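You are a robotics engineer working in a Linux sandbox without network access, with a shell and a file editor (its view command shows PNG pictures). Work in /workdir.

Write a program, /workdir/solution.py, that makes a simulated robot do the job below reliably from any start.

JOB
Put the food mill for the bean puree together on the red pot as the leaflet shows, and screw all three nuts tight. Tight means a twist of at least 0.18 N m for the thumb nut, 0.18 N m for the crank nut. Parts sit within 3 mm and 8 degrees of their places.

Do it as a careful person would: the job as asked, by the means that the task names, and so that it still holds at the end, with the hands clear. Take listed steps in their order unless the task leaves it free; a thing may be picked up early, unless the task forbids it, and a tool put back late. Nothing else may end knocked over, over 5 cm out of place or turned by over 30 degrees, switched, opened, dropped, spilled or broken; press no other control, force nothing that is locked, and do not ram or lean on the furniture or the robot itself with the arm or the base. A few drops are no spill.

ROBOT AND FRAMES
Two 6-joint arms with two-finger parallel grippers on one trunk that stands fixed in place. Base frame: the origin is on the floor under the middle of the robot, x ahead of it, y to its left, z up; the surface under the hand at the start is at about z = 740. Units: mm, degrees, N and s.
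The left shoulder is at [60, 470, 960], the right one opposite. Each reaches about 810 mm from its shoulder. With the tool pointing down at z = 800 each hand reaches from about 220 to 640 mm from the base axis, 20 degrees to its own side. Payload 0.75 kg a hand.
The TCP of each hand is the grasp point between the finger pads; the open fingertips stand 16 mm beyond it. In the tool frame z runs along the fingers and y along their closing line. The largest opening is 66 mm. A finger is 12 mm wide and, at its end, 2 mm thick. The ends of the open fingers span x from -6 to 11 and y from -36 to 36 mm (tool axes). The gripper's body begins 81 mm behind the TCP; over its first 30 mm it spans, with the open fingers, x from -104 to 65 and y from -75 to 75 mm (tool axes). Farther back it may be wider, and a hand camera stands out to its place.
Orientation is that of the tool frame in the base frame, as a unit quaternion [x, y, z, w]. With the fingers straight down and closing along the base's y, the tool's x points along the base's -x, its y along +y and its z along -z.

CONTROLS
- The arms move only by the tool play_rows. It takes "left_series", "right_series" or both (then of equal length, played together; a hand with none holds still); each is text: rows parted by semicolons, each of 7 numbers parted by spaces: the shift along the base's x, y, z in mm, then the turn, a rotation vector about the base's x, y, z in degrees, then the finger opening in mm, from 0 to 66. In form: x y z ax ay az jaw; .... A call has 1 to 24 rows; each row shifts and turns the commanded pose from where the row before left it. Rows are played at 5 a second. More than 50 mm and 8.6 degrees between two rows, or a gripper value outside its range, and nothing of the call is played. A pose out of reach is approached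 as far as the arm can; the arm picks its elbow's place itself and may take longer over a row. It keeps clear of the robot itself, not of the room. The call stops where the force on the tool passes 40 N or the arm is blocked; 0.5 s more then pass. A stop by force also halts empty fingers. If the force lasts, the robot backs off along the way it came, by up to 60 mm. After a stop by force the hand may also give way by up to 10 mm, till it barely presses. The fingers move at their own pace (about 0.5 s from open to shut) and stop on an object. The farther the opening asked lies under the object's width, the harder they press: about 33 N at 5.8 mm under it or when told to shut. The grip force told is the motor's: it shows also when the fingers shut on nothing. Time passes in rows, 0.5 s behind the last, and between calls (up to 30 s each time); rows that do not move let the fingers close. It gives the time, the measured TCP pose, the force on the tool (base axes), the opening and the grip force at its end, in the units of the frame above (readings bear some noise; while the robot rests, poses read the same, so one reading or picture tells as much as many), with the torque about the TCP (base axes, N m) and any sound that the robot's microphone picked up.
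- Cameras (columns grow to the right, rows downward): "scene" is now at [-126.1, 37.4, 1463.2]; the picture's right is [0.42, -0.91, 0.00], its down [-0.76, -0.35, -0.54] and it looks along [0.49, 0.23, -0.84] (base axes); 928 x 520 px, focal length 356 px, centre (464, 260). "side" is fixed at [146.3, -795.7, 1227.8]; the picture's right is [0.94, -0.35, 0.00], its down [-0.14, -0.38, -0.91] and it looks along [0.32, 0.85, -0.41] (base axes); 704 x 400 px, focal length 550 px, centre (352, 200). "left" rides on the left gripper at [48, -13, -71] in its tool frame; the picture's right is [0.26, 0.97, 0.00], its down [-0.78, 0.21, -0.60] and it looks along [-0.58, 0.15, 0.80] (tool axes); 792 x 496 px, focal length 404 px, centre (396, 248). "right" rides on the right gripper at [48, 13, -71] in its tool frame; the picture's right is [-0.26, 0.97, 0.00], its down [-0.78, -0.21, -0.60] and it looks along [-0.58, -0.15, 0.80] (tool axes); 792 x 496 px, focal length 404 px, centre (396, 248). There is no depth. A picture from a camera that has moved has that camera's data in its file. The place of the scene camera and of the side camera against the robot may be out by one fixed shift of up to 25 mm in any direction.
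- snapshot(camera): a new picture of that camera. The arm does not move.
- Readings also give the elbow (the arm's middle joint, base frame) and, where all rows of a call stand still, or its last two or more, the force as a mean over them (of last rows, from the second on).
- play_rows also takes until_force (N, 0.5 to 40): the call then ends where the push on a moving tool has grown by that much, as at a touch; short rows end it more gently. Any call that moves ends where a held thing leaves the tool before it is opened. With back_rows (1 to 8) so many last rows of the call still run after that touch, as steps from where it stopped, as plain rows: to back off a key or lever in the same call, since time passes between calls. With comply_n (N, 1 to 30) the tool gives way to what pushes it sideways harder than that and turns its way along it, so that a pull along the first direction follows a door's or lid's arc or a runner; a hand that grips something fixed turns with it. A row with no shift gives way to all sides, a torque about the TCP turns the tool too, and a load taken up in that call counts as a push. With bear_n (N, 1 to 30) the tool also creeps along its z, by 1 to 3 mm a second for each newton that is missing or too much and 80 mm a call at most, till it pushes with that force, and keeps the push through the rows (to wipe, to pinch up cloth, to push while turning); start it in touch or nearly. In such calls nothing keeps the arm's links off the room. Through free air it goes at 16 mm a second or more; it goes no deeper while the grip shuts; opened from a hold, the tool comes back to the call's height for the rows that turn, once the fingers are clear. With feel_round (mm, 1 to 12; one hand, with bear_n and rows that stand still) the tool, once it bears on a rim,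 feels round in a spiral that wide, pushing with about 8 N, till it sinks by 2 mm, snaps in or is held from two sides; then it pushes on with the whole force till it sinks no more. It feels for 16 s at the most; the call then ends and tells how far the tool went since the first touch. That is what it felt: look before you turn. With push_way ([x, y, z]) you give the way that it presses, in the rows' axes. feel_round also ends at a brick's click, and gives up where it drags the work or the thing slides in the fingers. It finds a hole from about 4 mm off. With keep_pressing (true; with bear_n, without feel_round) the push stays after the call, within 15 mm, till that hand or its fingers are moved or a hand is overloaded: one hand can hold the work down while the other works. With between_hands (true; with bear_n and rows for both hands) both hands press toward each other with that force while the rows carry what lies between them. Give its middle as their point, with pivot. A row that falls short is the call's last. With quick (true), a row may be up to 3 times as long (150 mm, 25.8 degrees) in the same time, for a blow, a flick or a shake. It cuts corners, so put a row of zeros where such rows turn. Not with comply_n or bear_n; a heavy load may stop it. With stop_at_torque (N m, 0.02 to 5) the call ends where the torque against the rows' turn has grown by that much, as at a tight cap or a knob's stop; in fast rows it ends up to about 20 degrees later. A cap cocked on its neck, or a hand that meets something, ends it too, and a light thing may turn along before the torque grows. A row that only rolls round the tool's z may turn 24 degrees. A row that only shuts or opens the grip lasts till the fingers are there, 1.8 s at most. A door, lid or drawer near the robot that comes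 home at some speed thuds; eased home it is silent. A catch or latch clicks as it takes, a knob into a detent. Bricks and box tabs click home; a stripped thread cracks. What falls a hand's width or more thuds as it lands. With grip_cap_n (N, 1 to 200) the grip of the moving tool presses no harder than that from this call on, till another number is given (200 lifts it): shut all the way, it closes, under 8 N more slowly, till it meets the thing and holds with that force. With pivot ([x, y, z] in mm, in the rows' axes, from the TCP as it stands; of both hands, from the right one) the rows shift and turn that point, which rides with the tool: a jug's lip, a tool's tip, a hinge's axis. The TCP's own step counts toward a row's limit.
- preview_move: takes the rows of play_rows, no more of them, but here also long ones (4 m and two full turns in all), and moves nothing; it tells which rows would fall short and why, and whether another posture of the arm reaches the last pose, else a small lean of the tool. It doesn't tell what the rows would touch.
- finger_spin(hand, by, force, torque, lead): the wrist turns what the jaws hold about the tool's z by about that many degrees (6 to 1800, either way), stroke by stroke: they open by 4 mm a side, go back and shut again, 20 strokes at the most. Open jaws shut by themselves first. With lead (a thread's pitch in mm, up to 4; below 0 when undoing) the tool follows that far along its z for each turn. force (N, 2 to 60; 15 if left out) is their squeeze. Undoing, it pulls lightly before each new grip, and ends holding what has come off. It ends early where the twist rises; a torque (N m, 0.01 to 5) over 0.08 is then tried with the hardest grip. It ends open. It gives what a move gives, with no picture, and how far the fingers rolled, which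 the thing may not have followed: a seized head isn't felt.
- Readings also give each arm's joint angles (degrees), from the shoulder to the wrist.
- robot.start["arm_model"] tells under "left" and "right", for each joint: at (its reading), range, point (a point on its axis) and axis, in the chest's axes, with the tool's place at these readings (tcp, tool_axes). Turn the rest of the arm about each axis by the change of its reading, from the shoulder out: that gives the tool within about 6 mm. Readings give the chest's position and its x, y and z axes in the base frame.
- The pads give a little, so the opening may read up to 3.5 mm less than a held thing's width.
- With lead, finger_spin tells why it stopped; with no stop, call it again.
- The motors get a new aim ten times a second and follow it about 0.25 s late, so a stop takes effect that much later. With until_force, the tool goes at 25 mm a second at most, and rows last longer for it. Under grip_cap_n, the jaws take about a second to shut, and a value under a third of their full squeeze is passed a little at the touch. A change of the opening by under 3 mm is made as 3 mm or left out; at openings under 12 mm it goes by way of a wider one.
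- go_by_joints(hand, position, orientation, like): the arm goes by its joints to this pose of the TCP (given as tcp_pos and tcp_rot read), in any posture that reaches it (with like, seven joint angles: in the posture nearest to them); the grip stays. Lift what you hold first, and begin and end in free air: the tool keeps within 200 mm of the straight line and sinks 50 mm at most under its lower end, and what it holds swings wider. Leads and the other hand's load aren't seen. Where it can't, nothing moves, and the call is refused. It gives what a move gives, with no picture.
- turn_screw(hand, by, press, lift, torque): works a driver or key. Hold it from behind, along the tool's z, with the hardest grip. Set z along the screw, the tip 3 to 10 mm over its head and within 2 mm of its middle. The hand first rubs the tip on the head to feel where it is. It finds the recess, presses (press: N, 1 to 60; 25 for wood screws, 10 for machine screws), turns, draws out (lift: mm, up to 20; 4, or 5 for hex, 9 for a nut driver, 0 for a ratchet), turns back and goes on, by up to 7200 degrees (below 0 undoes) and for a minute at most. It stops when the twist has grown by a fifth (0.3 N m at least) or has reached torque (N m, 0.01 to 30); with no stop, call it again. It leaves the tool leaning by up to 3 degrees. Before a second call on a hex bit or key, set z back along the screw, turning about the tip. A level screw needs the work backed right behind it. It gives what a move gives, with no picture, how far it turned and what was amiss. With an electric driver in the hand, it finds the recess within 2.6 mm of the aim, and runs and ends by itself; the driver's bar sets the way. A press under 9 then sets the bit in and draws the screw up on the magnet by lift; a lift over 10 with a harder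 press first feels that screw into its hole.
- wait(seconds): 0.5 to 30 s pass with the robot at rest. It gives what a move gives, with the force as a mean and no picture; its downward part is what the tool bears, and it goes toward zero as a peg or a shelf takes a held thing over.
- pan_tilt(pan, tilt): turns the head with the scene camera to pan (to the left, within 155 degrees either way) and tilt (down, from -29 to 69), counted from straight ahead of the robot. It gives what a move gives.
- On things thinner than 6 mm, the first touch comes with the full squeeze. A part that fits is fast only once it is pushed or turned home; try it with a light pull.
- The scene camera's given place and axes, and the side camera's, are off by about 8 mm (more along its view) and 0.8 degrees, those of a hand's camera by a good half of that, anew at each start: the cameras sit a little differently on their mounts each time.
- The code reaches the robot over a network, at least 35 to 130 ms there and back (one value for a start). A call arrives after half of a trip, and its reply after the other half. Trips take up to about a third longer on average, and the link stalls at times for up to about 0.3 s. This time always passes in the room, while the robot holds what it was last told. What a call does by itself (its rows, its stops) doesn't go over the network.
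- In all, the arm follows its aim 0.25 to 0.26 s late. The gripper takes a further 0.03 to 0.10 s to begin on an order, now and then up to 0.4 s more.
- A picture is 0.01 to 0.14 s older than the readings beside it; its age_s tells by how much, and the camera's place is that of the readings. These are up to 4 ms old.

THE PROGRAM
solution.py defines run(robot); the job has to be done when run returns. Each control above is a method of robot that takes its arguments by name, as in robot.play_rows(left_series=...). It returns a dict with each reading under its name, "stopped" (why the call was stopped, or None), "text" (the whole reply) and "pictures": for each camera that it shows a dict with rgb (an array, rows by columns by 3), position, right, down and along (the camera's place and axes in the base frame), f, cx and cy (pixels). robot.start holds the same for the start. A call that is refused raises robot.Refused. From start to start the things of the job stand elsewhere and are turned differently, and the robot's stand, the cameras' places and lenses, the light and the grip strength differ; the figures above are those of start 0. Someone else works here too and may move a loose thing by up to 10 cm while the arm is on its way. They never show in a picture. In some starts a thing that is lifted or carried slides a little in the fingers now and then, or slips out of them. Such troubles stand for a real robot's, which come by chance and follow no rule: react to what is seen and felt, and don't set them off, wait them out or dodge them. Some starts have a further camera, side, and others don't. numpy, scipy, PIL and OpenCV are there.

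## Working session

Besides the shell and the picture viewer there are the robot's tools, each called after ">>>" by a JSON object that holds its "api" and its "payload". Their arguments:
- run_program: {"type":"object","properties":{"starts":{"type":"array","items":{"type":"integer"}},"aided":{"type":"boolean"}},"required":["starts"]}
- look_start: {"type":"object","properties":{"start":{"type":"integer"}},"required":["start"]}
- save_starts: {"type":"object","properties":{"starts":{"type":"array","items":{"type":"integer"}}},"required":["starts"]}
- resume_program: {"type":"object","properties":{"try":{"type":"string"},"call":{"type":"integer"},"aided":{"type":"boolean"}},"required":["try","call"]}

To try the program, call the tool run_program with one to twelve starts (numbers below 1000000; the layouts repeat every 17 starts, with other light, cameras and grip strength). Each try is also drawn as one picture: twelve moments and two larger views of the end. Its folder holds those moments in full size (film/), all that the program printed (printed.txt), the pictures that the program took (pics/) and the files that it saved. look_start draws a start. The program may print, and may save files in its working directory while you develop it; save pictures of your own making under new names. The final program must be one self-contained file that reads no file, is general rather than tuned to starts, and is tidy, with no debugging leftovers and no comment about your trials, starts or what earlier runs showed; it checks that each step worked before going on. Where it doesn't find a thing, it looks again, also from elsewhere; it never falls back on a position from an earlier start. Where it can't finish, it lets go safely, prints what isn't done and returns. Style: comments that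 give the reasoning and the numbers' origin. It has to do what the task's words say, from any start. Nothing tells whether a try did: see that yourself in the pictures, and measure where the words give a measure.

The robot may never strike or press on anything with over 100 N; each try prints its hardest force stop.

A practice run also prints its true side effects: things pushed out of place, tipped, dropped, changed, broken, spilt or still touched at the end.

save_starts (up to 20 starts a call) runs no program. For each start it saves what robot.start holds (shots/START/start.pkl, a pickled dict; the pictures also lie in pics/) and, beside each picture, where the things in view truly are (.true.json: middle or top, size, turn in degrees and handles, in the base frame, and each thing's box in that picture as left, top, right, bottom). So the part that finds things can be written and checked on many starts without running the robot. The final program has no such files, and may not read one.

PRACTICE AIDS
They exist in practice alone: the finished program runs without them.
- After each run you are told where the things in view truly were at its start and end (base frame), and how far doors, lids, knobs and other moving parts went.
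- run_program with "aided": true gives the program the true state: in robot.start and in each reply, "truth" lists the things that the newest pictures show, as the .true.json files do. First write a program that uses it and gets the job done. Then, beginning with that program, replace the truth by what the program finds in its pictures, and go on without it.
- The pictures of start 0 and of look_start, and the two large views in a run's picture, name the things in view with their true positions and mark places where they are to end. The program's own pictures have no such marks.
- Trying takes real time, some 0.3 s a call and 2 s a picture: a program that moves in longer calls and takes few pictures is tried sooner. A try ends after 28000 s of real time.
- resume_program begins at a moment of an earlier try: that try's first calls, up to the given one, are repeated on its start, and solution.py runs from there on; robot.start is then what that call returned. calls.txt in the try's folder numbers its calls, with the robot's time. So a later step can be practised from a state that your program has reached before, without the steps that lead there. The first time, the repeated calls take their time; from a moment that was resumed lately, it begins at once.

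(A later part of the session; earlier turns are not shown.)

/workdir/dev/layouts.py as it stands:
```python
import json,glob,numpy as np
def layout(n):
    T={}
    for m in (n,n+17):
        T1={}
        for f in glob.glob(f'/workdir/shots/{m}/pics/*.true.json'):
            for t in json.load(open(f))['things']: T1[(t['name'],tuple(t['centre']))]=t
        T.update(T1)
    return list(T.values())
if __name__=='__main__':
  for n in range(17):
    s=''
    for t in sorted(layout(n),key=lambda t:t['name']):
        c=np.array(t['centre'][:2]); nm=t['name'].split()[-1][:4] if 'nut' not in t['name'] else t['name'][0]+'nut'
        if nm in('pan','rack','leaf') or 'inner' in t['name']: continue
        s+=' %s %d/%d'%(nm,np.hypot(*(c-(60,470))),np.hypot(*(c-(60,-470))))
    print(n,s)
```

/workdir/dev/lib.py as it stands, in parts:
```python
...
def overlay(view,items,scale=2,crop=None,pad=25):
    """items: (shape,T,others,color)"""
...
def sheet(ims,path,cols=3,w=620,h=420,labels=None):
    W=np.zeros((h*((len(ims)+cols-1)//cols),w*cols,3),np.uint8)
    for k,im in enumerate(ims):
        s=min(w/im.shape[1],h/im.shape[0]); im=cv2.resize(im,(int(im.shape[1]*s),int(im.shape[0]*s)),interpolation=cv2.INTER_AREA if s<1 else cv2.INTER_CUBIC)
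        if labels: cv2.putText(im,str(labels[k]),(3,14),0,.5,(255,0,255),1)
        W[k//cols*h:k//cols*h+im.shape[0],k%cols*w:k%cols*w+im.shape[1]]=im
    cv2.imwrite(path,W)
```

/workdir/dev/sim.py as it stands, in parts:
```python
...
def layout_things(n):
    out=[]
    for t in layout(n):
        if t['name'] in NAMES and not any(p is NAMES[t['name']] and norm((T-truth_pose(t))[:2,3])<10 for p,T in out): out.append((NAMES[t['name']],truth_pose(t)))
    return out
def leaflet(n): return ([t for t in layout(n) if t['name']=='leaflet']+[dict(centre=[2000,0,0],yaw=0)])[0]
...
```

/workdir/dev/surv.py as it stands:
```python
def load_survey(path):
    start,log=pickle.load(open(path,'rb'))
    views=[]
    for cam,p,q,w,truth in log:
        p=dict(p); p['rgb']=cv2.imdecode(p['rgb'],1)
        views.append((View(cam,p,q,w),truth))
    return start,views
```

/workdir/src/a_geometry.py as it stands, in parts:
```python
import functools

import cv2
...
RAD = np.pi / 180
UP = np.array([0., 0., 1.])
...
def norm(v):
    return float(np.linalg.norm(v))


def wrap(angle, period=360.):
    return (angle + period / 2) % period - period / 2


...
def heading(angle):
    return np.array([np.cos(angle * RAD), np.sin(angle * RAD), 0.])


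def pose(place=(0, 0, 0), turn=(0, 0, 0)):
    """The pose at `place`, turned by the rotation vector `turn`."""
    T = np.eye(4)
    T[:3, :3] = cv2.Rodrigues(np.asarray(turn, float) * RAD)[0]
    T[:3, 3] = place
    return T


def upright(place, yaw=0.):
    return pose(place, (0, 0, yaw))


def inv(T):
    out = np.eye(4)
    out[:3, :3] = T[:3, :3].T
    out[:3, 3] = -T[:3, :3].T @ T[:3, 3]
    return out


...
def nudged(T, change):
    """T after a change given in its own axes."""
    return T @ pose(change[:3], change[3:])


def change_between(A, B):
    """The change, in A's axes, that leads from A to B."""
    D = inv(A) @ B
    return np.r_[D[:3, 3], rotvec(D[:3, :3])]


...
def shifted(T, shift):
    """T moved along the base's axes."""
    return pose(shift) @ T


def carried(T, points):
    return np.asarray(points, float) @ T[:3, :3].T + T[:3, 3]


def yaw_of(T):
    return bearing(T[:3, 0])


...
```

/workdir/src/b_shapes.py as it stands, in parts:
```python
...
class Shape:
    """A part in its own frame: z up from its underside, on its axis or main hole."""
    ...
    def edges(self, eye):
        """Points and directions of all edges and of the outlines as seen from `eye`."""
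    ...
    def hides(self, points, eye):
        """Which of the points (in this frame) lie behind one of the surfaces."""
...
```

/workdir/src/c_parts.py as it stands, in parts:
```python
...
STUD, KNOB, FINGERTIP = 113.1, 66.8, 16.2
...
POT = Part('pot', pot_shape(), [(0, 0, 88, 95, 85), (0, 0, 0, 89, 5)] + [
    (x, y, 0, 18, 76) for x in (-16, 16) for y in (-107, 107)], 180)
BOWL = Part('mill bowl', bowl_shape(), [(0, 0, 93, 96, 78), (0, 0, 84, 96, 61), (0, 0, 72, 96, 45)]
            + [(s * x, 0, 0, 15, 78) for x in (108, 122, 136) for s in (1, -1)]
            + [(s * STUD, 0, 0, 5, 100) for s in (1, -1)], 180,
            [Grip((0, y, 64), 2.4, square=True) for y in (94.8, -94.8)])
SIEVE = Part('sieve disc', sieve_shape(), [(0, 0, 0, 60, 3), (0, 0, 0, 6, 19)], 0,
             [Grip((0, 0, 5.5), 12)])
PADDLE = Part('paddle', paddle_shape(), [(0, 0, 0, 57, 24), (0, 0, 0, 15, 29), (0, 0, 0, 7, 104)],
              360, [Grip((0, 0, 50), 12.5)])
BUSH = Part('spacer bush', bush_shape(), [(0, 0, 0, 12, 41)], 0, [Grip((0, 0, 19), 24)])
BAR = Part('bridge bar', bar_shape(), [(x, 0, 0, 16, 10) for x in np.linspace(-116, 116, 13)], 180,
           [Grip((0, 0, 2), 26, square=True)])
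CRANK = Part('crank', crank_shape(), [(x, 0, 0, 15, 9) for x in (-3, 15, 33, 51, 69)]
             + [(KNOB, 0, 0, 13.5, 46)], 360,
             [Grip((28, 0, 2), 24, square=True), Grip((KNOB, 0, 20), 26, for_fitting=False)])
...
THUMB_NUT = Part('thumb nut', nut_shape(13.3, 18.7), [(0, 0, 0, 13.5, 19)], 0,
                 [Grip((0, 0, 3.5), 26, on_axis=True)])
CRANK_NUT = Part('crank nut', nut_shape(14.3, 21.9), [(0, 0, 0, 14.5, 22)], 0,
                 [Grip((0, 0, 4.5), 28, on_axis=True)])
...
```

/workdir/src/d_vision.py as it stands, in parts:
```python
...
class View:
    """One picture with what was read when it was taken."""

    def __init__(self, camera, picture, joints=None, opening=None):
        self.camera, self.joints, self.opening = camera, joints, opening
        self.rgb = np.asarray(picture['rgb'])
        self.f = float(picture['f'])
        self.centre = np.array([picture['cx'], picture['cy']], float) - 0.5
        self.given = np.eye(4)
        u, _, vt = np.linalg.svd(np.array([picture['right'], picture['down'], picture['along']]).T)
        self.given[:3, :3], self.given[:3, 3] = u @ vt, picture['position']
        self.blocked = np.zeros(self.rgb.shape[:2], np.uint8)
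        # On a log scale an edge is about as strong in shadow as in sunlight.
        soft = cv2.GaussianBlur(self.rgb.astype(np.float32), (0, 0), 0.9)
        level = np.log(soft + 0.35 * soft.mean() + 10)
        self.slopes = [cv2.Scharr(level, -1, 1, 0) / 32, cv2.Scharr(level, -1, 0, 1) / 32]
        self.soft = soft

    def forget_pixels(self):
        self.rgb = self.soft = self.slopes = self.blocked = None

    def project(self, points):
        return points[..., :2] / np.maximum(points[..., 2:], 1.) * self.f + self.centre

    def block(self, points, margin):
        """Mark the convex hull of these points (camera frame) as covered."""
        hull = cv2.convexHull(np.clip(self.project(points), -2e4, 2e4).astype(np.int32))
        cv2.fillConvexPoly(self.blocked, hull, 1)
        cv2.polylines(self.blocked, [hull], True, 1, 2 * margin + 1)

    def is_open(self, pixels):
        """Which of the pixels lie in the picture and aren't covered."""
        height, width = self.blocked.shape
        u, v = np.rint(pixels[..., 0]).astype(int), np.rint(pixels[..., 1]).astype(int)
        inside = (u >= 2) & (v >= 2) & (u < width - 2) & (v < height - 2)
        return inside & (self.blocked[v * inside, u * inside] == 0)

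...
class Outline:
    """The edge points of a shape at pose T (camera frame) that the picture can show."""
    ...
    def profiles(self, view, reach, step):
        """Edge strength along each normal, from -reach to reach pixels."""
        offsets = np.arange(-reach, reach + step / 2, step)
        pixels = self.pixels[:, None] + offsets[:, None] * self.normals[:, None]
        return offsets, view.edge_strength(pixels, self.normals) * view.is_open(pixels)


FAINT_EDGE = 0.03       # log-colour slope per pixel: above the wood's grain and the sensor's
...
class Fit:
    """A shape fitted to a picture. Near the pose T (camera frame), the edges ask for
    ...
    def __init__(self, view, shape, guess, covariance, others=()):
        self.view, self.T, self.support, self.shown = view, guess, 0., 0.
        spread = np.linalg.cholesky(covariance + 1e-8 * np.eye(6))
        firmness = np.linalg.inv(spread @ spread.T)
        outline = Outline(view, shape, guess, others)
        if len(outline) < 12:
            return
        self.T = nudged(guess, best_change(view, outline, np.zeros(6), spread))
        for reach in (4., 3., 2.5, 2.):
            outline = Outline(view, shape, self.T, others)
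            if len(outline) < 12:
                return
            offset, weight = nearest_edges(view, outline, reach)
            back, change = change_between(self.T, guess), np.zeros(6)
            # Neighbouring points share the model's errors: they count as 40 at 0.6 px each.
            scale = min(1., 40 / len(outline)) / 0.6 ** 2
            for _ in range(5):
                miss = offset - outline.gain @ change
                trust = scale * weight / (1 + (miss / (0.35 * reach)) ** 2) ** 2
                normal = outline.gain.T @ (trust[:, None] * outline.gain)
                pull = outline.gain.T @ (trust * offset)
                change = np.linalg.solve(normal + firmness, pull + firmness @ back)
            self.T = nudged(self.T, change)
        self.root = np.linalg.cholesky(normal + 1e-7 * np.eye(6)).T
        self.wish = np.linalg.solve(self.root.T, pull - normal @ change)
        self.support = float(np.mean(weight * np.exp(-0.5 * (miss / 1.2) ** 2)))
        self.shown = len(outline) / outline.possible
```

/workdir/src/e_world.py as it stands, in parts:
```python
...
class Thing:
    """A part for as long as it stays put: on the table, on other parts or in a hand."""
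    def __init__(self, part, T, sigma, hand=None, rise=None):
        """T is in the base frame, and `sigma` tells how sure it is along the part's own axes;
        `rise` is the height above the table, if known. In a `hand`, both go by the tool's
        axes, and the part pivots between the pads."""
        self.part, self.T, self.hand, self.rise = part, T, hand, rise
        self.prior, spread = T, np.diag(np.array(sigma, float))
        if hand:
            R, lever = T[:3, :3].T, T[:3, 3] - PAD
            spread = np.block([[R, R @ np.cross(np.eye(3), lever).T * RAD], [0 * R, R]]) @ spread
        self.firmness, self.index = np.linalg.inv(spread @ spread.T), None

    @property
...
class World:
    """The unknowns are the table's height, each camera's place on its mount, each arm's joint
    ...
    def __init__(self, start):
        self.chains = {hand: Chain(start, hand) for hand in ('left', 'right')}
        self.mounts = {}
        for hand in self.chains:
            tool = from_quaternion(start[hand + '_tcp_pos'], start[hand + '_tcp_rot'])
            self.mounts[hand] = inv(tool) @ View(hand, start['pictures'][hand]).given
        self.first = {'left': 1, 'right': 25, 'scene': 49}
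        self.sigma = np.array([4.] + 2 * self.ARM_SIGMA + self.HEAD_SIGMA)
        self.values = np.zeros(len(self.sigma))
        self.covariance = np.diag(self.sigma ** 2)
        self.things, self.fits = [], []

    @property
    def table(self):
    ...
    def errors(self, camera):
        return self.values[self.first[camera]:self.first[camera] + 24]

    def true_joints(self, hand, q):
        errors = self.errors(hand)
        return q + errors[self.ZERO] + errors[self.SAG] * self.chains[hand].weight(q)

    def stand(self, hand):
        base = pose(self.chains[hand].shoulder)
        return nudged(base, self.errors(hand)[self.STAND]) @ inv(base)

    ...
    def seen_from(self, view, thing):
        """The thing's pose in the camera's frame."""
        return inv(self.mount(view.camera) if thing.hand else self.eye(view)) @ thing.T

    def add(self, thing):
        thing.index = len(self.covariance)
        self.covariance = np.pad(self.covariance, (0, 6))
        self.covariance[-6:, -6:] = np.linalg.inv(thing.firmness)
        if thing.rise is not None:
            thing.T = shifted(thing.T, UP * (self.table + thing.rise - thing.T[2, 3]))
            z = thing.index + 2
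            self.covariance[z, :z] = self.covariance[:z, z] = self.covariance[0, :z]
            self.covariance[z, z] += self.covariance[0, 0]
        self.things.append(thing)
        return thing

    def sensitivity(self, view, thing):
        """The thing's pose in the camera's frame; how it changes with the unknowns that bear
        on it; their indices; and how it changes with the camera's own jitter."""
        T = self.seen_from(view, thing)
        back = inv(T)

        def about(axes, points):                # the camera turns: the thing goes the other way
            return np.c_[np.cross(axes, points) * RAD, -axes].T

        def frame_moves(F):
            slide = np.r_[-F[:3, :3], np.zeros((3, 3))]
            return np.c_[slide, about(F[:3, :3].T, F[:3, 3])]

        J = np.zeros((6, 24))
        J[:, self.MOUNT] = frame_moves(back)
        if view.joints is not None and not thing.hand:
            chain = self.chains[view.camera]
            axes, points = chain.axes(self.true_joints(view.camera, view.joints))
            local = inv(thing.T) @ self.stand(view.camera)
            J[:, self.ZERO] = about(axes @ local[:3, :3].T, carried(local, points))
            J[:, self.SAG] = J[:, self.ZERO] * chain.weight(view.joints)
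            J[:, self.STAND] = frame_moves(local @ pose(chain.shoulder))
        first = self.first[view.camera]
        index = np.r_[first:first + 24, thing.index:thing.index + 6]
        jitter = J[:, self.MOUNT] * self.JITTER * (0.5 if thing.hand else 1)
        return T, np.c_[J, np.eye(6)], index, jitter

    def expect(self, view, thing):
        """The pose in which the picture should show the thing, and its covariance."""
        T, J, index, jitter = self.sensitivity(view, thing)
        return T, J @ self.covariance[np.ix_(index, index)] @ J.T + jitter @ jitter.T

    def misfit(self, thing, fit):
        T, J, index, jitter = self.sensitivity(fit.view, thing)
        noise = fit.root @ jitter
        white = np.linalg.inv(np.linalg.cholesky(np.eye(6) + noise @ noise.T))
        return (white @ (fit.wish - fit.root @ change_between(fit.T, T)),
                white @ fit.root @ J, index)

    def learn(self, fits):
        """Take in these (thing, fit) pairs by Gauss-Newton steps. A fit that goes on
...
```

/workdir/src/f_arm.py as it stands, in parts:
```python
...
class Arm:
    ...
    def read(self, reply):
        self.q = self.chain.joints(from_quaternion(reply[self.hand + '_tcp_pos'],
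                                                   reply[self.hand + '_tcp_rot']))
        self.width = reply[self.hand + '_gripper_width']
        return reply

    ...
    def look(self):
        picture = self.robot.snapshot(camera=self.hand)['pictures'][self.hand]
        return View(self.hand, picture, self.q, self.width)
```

```bash
cd /workdir && mkdir -p old && cp -r src old/src_v1 && python - <<'EOF'
import re
p='src/e_world.py'; s=open(p).read()
s=s.replace("""        self.firmness, self.index = np.linalg.inv(spread @ spread.T), None
""","""        self.firmness, self.fits = np.linalg.inv(spread @ spread.T), []
        # Its covariance if the robot's unknowns were known, and how it follows them.
        self.covariance = self.follows = None
""")
s=s.replace("""        self.sigma = np.array([4.] + 2 * self.ARM_SIGMA + self.HEAD_SIGMA)
        self.values = np.zeros(len(self.sigma))
        self.covariance = np.diag(self.sigma ** 2)
        self.things, self.fits = [], []
""","""        sigma = np.array([4.] + 2 * self.ARM_SIGMA + self.HEAD_SIGMA)
        self.values, self.covariance = np.zeros(len(sigma)), np.diag(sigma ** 2)
        # The normal equations of the priors and of the Things that are no more.
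        self.firmness, self.pull = np.diag(sigma ** -2), np.zeros(len(sigma))
        self.things = []
""")
a=s.index("    def add(self, thing):"); b=s.index("    def sensitivity")
s=s[:a]+'''    def add(self, thing):
        if thing.rise is not None:
            thing.T = shifted(thing.T, UP * (self.table + thing.rise - thing.T[2, 3]))
        self.things.append(thing)
        self.condense(thing)
        return thing

    def keep_only(self, things):
        """Of the other Things, keep just what their fits tell about the robot."""
        for thing in [thing for thing in self.things if thing not in things]:
            H, g, _ = self.condense(thing)
            self.firmness, self.pull = self.firmness + H, self.pull + g + H @ self.values
            self.things.remove(thing)

'''+s[b:]
a=s.index("    def sensitivity")
s=s[:a]+'''    def sensitivity(self, view, thing):
        """The thing's pose in the camera's frame, and how it changes with the robot's unknowns
        and with the camera's own jitter."""
        T = self.seen_from(view, thing)

        def about(axes, points):                # the camera turns: the thing goes the other way
            return np.c_[np.cross(axes, points) * RAD, -axes].T

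        def frame_moves(F):
            slide = np.r_[-F[:3, :3], np.zeros((3, 3))]
            return np.c_[slide, about(F[:3, :3].T, F[:3, 3])]

        whole = np.zeros((6, len(self.values)))
        J = whole[:, self.first[view.camera]:]
        J[:, self.MOUNT] = frame_moves(inv(T))
        if view.joints is not None and not thing.hand:
            chain = self.chains[view.camera]
            axes, points = chain.axes(self.true_joints(view.camera, view.joints))
            local = inv(thing.T) @ self.stand(view.camera)
            J[:, self.ZERO] = about(axes @ local[:3, :3].T, carried(local, points))
            J[:, self.SAG] = J[:, self.ZERO] * chain.weight(view.joints)
            J[:, self.STAND] = frame_moves(local @ pose(chain.shoulder))
        return T, whole, J[:, self.MOUNT] * self.JITTER * (0.5 if thing.hand else 1)

    def expect(self, view, thing):
        """The pose in which the picture should show the thing, and its covariance."""
        T, J, jitter = self.sensitivity(view, thing)
        J = J + thing.follows
        return T, J @ self.covariance @ J.T + thing.covariance + jitter @ jitter.T

    def condense(self, thing, fresh=None):
        """The normal equations that the thing gives for the robot's unknowns once its own are
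        eliminated, and its own step. A fit that disagrees with the others counts less."""
        n = len(self.values)
        H, g, firm = np.zeros((n + 6, n + 6)), np.zeros(n + 6), thing.firmness.copy()
        if thing.rise is not None:
            pair, tie, firm[2, 2] = [0, n + 2], np.array([1, -1]) * firm[2, 2], 0
            H[np.ix_(pair, pair)] += np.array([tie, -tie])
            g[pair] += tie * (thing.T[2, 3] - self.table - thing.rise)
        H[n:, n:] += firm
        g[n:] += firm @ change_between(thing.T, thing.prior)
        for fit in thing.fits:
            T, J, jitter = self.sensitivity(fit, thing)
            noise = fit.root @ jitter
            white = np.linalg.inv(np.linalg.cholesky(np.eye(6) + noise @ noise.T))
            miss = white @ (fit.wish - fit.root @ change_between(fit.T, T))
            J = white @ fit.root @ np.c_[J, np.eye(6)]
            weight = 1. if fit is fresh else 1 / (1 + miss @ miss / 25)
            H, g = H + weight * J.T @ J, g + weight * J.T @ miss
        thing.covariance = np.linalg.inv(H[n:, n:])
        thing.follows = -thing.covariance @ H[n:, :n]
        step = thing.covariance @ g[n:]
        return H[:n, :n] + H[:n, n:] @ thing.follows, g[:n] - H[:n, n:] @ step, step

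    def learn(self, thing, fit):
        """Take in one more fit, by two Gauss-Newton steps."""
        thing.fits.append(fit)
        for fresh in (fit, None):
            Hs, gs, steps = zip(*(self.condense(other, fresh) for other in self.things))
            self.covariance = np.linalg.inv(self.firmness + sum(Hs))
            change = self.covariance @ (self.pull - self.firmness @ self.values + sum(gs))
            self.values += change
            for other, step in zip(self.things, steps):
                other.T = nudged(other.T, step + other.follows @ change)
'''
open(p,'w').write(s)

p='src/d_vision.py'; s=open(p).read()
s=s.replace('''    def __init__(self, camera, picture, joints=None, opening=None):
        self.camera, self.joints, self.opening = camera, joints, opening
''','''    def __init__(self, camera, picture, joints=None):
        self.camera, self.joints = camera, joints
''')
s=s.replace('''        self.blocked = np.zeros(self.rgb.shape[:2], np.uint8)
        # On a log''','''        self.blocked = np.zeros(self.rgb.shape[:2], np.uint8)
        self.find_slopes()

    def find_slopes(self):
        # On a log''')
s=s.replace('''        self.soft = soft

    def forget_pixels(self):
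        self.rgb = self.soft = self.slopes = self.blocked = None
''','''
    def reduced(self, scale):
        """A copy with `scale` times as many pixels each way."""
        view = copy.copy(self)
        view.rgb, view.blocked = (cv2.resize(layer, None, fx=scale, fy=scale,
                                             interpolation=cv2.INTER_AREA)
                                  for layer in (self.rgb, self.blocked))
        view.f, view.centre = self.f * scale, (self.centre + 0.5) * scale - 0.5
        view.find_slopes()
        return view
''')
s=s.replace('''        self.view, self.T, self.support, self.shown = view, guess, 0., 0.
''','''        self.camera, self.joints, self.given = view.camera, view.joints, view.given
        self.T, self.support, self.shown = guess, 0., 0.
''')
open(p,'w').write(s)
p='src/a_geometry.py'; s=open(p).read()
s=s.replace("import functools\n","import copy\nimport functools\n")
s=s.replace('''def pose(place''','''def circle(radius, z, count=8):
    return np.array([radius * heading(360 * i / count) + z * UP for i in range(count)])


def ramp(value, zero_at, one_at):
    return np.clip((value - zero_at) / (one_at - zero_at), 0, 1)


def pose(place''',1)
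open(p,'w').write(s)
p='src/f_arm.py'; s=open(p).read()
s=s.replace("View(self.hand, picture, self.q, self.width)","View(self.hand, picture, self.q)")
open(p,'w').write(s)
EOF
sed -i 's/View(cam,p,q,w)/View(cam,p,q)/' dev/surv.py
cat > src/g_find.py <<'EOF'


# ----------------------------------------------------------------------------------------
# Finding parts whose place isn't known: by their edges, their colours and the wood round them.
# ----------------------------------------------------------------------------------------

# Points on each part's surface, by their colour.
MARKS = {
    POT: {'red': circle(95.5, 50, 16), 'pale': np.r_[circle(45, 6), circle(88, 60)]},
    BOWL: {'plain': circle(72, 34, 12), 'dark': [(x, 0, 77) for x in (-136, -126, 126, 136)]},
    PADDLE: {'pale': circle(40, 14, 12), 'dark': circle(10.5, 29.5)},
    SIEVE: {'pale': np.r_[circle(48, 3.5), circle(28, 3.5), circle(11, 3.5)]},
    BAR: {'pale': [(x, 0, 10.2) for x in (-95, -70, -45, -20, 20, 45, 70, 95)]},
    CRANK: {'pale': [(x, y, 9) for x in (14, 28, 42) for y in (-5, 5)], 'wood': [(KNOB, 0, 46.5)]},
    CRANK_NUT: {'red': circle(6, 22.2, 4)},
    THUMB_NUT: {'dark': circle(6, 19, 4)},
    BUSH: {'pale': np.r_[circle(12.3, 24), circle(9.5, 41.2)]},
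}


def wood_round(part):
    """Points on the table, about 9 mm outside the part."""
    rings = part.bodies
    points = np.vstack([circle(r + 9, 0, 12) + (x, y, 0) for x, y, _, r, _ in rings])
    apart = np.hypot(points[:, :1] - rings[:, 0], points[:, 1:2] - rings[:, 1]) - rings[:, 3]
    points = points[apart.min(1) > 7]
    return points[::len(points) // 24 + 1]


class Finder:
    """Maps of one picture, at about 2.5 mm a pixel, in which whole poses are scored at once."""

    DIRECTIONS = 8

    def __init__(self, world, view):
        self.table, self.eye = world.table, world.eye(view)
        height = self.eye[2, 3] - self.table
        self.view = view = view.reduced(min(1., 1.25 * height / view.f / 2.5))
        dx, dy = view.slopes
        self.edges = []
        for normal in circle(1, 0, 2 * self.DIRECTIONS)[:self.DIRECTIONS]:
            across = ((dx * normal[0] + dy * normal[1]) ** 2).sum(2)
            along = ((dy * normal[0] - dx * normal[1]) ** 2).sum(2)
            square = across * (across / (across + along + 1e-9)) ** 6
            worth = (square / (square + (1.5 * FAINT_EDGE) ** 2)).astype(np.float32)
            self.edges.append(cv2.GaussianBlur(worth, (0, 0), 0.7))
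        self.edges = np.array(self.edges)
        self.colours = self.sort_colours(view.rgb.astype(np.float32))

    @staticmethod
    def sort_colours(rgb):
        """Shares from 0 to 1. Steel and plastic are neutral, wood is warm, enamel is red."""
        r, g, b = cv2.GaussianBlur(rgb, (0, 0), 0.6).transpose(2, 0, 1)
        warm, rosy = (r - b) / (r + b + 20), (r - g) / (r + g + 20)
        woody = (warm > .15) & (rosy > .03) & (rosy < .25)
        light = np.median(r[woody]) if woody.any() else r.mean()
        red, tinted = ramp(rosy - .45 * warm, .06, .14), ramp(warm, .07, .17)
        dark = ramp(r / light, .62, .42) * (1 - red)
        wood = tinted * ramp(rosy, 0, .03) * (1 - red) * (1 - dark)
        plain = (1 - red) * (1 - wood)
        return {'red': red, 'dark': dark, 'wood': wood, 'plain': plain, 'pale': plain * (1 - dark)}

    def pixels(self, points):
        return self.view.project(carried(inv(self.eye), points))

    def mean(self, layers, which, points):
        """For each row of base-frame points, the mean of the layers where the picture shows
        them. Covered points count as weak evidence."""
        pixels = self.pixels(points)
        shown = self.view.is_open(pixels)
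        u, v = np.rint(pixels * shown[..., None]).astype(int).transpose(2, 0, 1)
        weight = np.where(shown, 1, .3)
        return (np.where(shown, layers[which, v, u], .1) * weight).sum(1) / weight.sum(1)

    def scores(self, part, T, shifts):
        """How well the part would explain the picture at T, moved by each of the shifts."""
        eye = (inv(T) @ self.eye)[:3, 3]
        points, tangents = part.shape.edges(eye)
        keep = np.flatnonzero(~part.shape.hides(points, eye))
        keep = keep[::len(keep) // 50 + 1]
        points, ahead = carried(T, points[keep]), carried(T, points[keep] + tangents[keep])
        run = self.pixels(ahead) - self.pixels(points)
        which = np.rint(np.arctan2(-run[:, 0], run[:, 1]) / np.pi * self.DIRECTIONS).astype(int)
        factors = [self.mean(self.edges, which % self.DIRECTIONS, points + shifts[:, None])]
        for colour, points in [*MARKS[part].items(), ('wood', wood_round(part))]:
            points = np.array(points, float)
            points = carried(T, points[~part.shape.hides(points, eye)])
            if len(points):
                share = self.mean(self.colours[colour][None], 0, points + shifts[:, None])
                factors.append(0.25 + 0.75 * share)
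        return np.prod(factors, axis=0)

    def search(self, part, low, high, rise=0.):
        """The best score and pose of the part with its x and y between `low` and `high`."""
        def grid(half, step):
            line = np.arange(-half, half + step / 4, step)
            return np.array([(x, y, 0) for x in line for y in line])

        def best_of(place, yaws, shifts):
            scores = np.array([self.scores(part, upright(place, yaw), shifts) for yaw in yaws])
            k, i = np.unravel_index(np.argmax(scores), scores.shape)
            return scores[k, i], place + shifts[i], yaws[k]

        step = {BAR: 5, CRANK: 10}.get(part, 15)
        yaws = np.arange(0, part.period or 1, step)
        colour, marks = next(iter(MARKS[part].items()))
        found, tile = [], grid(72.5, 5.)
        for x in np.arange(low[0] + 75, high[0] + 75, 150):
            for y in np.arange(low[1] + 75, high[1] + 75, 150):
                place = np.array([x, y, self.table + rise])
                shifts = tile[np.all((place + tile)[:, :2] < high, axis=1)]
                # Most of the table is bare: skip it.
                hint = self.mean(self.colours[colour][None], 0, (place + shifts)[:, None] + marks)
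                if np.any(hint > .11):
                    found.append(best_of(place, yaws, shifts[hint > .11]))
        found = sorted(found, key=lambda entry: -entry[0])[:3]
        near = np.linspace(-.6, .6, 7) * step if part.period else np.zeros(1)
        found = [best_of(place, yaw + near, grid(5., 1.25)) for _, place, yaw in found]
        score, place, yaw = max(found, key=lambda entry: entry[0], default=(0., np.zeros(3), 0))
        return float(score), upright(place, yaw)

    def explain(self, part, T):
        """The part is known to be at T: no other can be found in its pixels."""
        for x, y, _, radius, top in part.bodies:
            points = np.r_[circle(.95 * radius, 0, 12), circle(.95 * radius, top, 12)] + (x, y, 0)
            self.view.block(carried(inv(self.eye) @ T, points), 0)
EOF
cat > dev/t_find.py <<'EOF'
exec(open('/workdir/dev/sim.py').read()); exec(open('/workdir/dev/surv.py').read())
import time
for path in sorted(glob.glob('/workdir/runs/*/survey.pkl'),key=lambda p:int(p.split('start')[1].split('/')[0])):
    n=int(path.split('start')[1].split('/')[0])
    if len(sys.argv)>1 and str(n) not in sys.argv[1:]: continue
    s,v=load_survey(path); w=World(s); t0=time.time()
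    F=Finder(w,v[0][0]); truth=layout_things(n%17); line=''; found=[]
    for part in (POT,BOWL,PADDLE,SIEVE,BAR,CRANK,CRANK_NUT,THUMB_NUT,THUMB_NUT,BUSH):
        sc,T=F.search(part,(180,-560),(780,790))
        d=min(((norm((T-Tt)[:2,3]),wrap(yaw_of(T)-yaw_of(Tt),part.period or 1)) for p,Tt in truth if p is part))
        F.explain(part,T); found.append(part)
        line+=' %s %.2f/%d/%d'%(part.name.split()[-1][:3],sc,d[0],d[1])+('!!' if d[0]>45 else '')
    t1=time.time()
    line+=' | '+' '.join('%.2f'%F.search(p,(180,-560),(780,790))[0] for p in dict.fromkeys(found))
    print(n,line,'%.0fs'%(t1-t0),flush=True)
EOF
python dev/t_find.py
```

```text
0  pot 0.41/6/0 bow 0.44/4/-59 pad 0.49/3/6 dis 0.63/6/0 bar 0.48/4/0 cra 0.56/4/0 nut 0.60/2/0 nut 0.58/1/0 nut 0.40/7/0 bus 0.49/5/0 | 0.08 0.21 0.10 0.25 0.23 0.25 0.26 0.26 0.34 23s
1  pot 0.59/16/5 bow 0.44/18/-2 pad 0.29/12/-117 dis 0.66/25/0 bar 0.78/13/1 cra 0.47/16/1 nut 0.74/19/0 nut 0.87/20/0 nut 0.60/14/0 bus 0.64/20/0 | 0.12 0.22 0.11 0.28 0.36 0.28 0.31 0.18 0.28 18s
2  pot 0.46/17/2 bow 0.30/15/-1 pad 0.40/16/4 dis 0.66/16/0 bar 0.40/16/0 cra 0.26/334/7!! nut 0.58/4/0 nut 0.59/5/0 nut 0.30/3/0 bus 0.26/308/0!! | 0.11 0.21 0.07 0.17 0.31 0.23 0.22 0.28 0.25 17s
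3  pot 0.47/19/0 bow 0.41/26/-58 pad 0.63/18/-2 dis 0.69/14/0 bar 0.51/33/-1 cra 0.59/21/-2 nut 0.72/14/0 nut 0.77/12/0 nut 0.65/9/0 bus 0.68/10/0 | 0.12 0.24 0.11 0.26 0.33 0.31 0.21 0.30 0.32 20s
4  pot 0.41/13/-3 bow 0.24/503/85!! pad 0.10/488/-87!! dis 0.62/27/0 bar 0.49/8/1 cra 0.37/12/-3 nut 0.65/18/0 nut 0.90/25/0 nut 0.86/25/0 bus 0.69/25/0 | 0.07 0.22 0.09 0.19 0.32 0.28 0.25 0.37 0.28 30s
5  pot 0.50/16/3 bow 0.24/20/9 pad 0.58/17/14 dis 0.61/23/0 bar 0.34/14/0 cra 0.44/11/-1 nut 0.58/16/0 nut 0.91/16/0 nut 0.82/13/0 bus 0.60/15/0 | 0.08 0.16 0.13 0.24 0.26 0.30 0.22 0.23 0.27 25s
6  pot 0.54/6/84 bow 0.40/12/37 pad 0.53/5/-3 dis 0.65/3/0 bar 0.55/10/0 cra 0.57/8/-1 nut 0.55/11/0 nut 0.79/5/0 nut 0.59/17/0 bus 0.31/70/0!! | 0.09 0.21 0.09 0.26 0.23 0.30 0.27 0.29 0.29 19s
7  pot 0.47/7/1 bow 0.42/13/-54 pad 0.51/7/18 dis 0.76/4/0 bar 0.57/11/-1 cra 0.64/4/-1 nut 0.73/6/0 nut 0.88/6/0 nut 0.54/6/0 bus 0.64/8/0 | 0.12 0.18 0.10 0.23 0.27 0.32 0.27 0.29 0.31 18s
8  pot 0.51/28/0 bow 0.34/38/-4 pad 0.37/26/-29 dis 0.64/25/0 bar 0.64/28/0 cra 0.68/23/-1 nut 0.63/25/0 nut 0.60/25/0 nut 0.58/38/0 bus 0.60/23/0 | 0.09 0.23 0.11 0.27 0.31 0.27 0.23 0.30 0.33 21s
9  pot 0.54/17/0 bow 0.51/22/-3 pad 0.45/12/-6 dis 0.64/16/0 bar 0.74/17/-1 cra 0.61/17/0 nut 0.54/7/0 nut 0.62/8/0 nut 0.58/5/0 bus 0.58/22/0 | 0.10 0.20 0.11 0.22 0.30 0.29 0.30 0.26 0.36 20s
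10  pot 0.58/8/-2 bow 0.29/16/-56 pad 0.46/9/-1 dis 0.67/12/0 bar 0.73/8/0 cra 0.66/8/2 nut 0.55/7/0 nut 0.63/7/0 nut 0.49/7/0 bus 0.56/7/0 | 0.14 0.20 0.13 0.25 0.29 0.30 0.26 0.30 0.33 27s
11  pot 0.56/11/-7 bow 0.37/19/-3 pad 0.42/14/-36 dis 0.71/9/0 bar 0.71/16/1 cra 0.66/10/2 nut 0.72/10/0 nut 0.78/12/0 nut 0.42/16/0 bus 0.67/14/0 | 0.10 0.21 0.08 0.20 0.30 0.29 0.25 0.25 0.32 26s
```

```bash
cd /workdir && cat > /tmp/m.py <<'EOF'
exec(open('/workdir/dev/sim.py').read()); exec(open('/workdir/dev/surv.py').read())
ims=[]
for n in map(int,sys.argv[1:]):
    s,v=load_survey(glob.glob(f'runs/*_start{n}/survey.pkl')[0]); F=Finder(World(s),v[0][0]); c=F.colours
    im=c['red'][...,None]*(0,0,255)+c['wood'][...,None]*(40,140,200)+c['pale'][...,None]*(230,230,230)
    ims+=[x[int(x.shape[0]*.2):int(x.shape[0]*.78),int(x.shape[1]*.22):int(x.shape[1]*.86)] for x in (np.clip(im,0,255).astype(np.uint8),cv2.cvtColor((F.edges.max(0)*255).astype(np.uint8),cv2.COLOR_GRAY2BGR))]; print(F.view.rgb.shape,F.view.f)
sheet(ims,'/tmp/a.png',2,800,400)
EOF
python /tmp/m.py 2 4 6
```

```text
(471, 841, 3) 365.79999999999995
(470, 839, 3) 365.75
(513, 916, 3) 365.85
```

View /tmp/a.png

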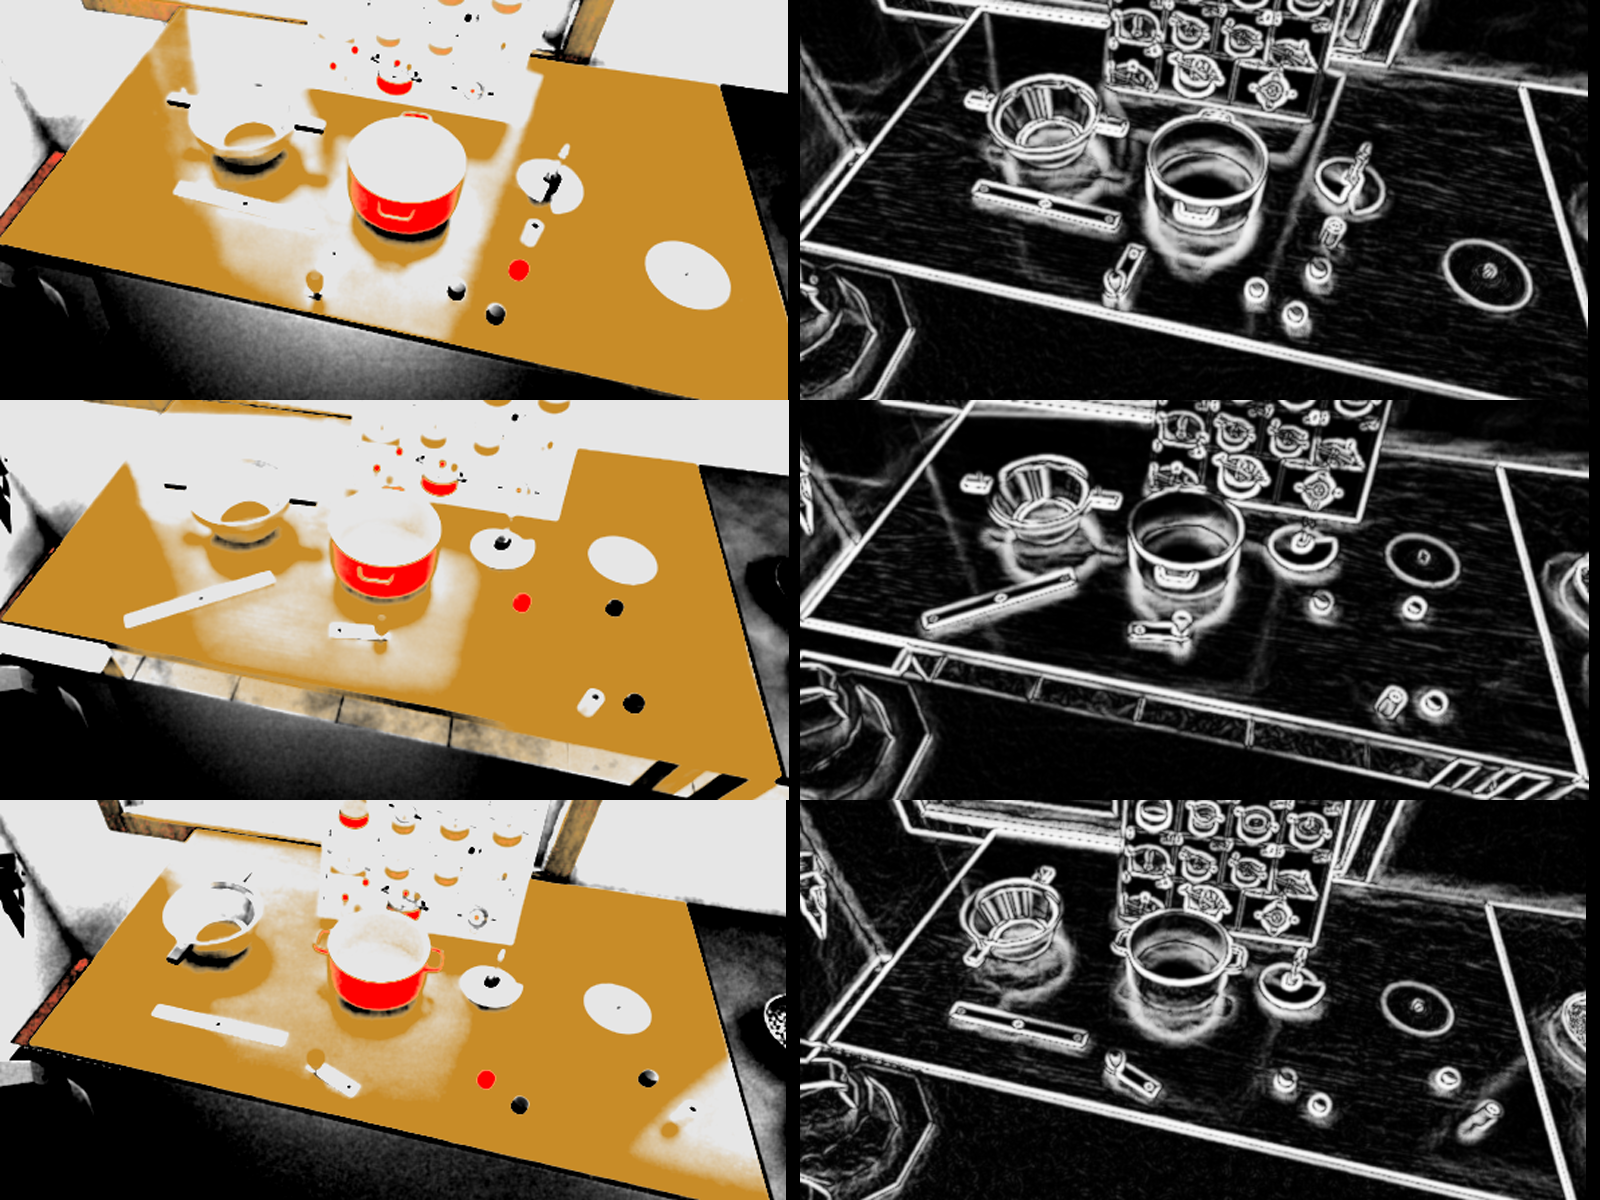

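```bash
cd /workdir && cat > /tmp/m.py <<'EOF'
exec(open('/workdir/dev/sim.py').read()); exec(open('/workdir/dev/surv.py').read())
from scipy.optimize import minimize
data=[]
for n in (0,1,7,9):
    s,v=load_survey(glob.glob(f'runs/*_start{n}/survey.pkl')[0]); w=World(s); view=v[0][0]
    for p,T in layout_things(n):
        th=w.add(Thing(p,T,(.5,.5,.2,.1,.1,.5),rise=0.))
    for th in sorted(w.things,key=lambda t:-t.part.bodies[0,3]):
        T,C=w.expect(view,th); f=Fit(view,th.part.shape,T,C)
        if f.support>.35: w.learn(th,f)
        print('%s %.2f'%(th.part.name[-5:],f.support),end=' ')
    L=leaflet(n); print(L['size'],w.errors('scene')[:6],w.table); data.append((view,inv(w.eye(view))@upright(np.r_[L['centre'][:2],w.table],L['yaw'])))
def shape(p):
    h,y0,y1,z0,z1=p; s=Shape(10.); c=[(-h,y0,z0),(h,y0,z0),(h,y1,z1),(-h,y1,z1)]
    for i in range(4): s.line(c[i-1],c[i])
    return s
def sc(p):
    t=0
    for view,T in data:
        o=Outline(view,shape(p),T); off,st=o.profiles(view,6,.5); t+=np.mean(np.max(st/(st+.03)*np.exp(-off**2/8),axis=1))
    return -t
r=min((minimize(sc,(210,-96,y1,1,265),method='Nelder-Mead',options=dict(initial_simplex=np.array((210,-96,y1,1,265))+np.r_[np.zeros((1,5)),np.eye(5)*3])) for y1 in (-20,10,40,70,96)),key=lambda r:r.fun); print(r.x,r.fun)
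sheet([overlay(v,[(shape(r.x),T)],3,True) for v,T in data[:2]],'/tmp/a.png',2,600,500)
EOF
python /tmp/m.py
```

```text
 bowl 0.68 pot 0.74  disc 0.79 addle 0.74 e bar 0.77 crank 0.69 k nut 0.73 b nut 0.95 b nut 0.94  bush 0.63 [420.0, 193.0, 265.0] [-3.99 -0.51  3.29 -0.26  0.26  0.14] 740.1641550016503
 bowl 0.72 pot 0.81  disc 0.85 addle 0.75 e bar 0.97 crank 0.84 k nut 0.85 b nut 0.97 b nut 0.97  bush 0.87 [420.0, 193.0, 265.0] [-2.54  8.66  2.66 -0.34 -0.11  0.35] 740.5342919974823
 bowl 0.75 pot 0.86  disc 0.90 addle 0.66 e bar 0.92 crank 0.84 k nut 0.81 b nut 0.96 b nut 0.94  bush 0.89 [420.0, 193.0, 265.0] [-2.69  3.87  8.56 -0.21  0.25 -0.28] 740.6521487034724
 bowl 0.68 pot 0.83  disc 0.84 addle 0.77 e bar 0.93 crank 0.76 k nut 0.61 b nut 0.97 b nut 0.96  bush 0.83 [420.0, 193.0, 265.0] [ 1.25  1.65 13.09 -0.7  -0.33 -0.15] 740.8263124649021
[211.67 -92.15  64.88  -1.08 256.95] -2.9319421495446663
```

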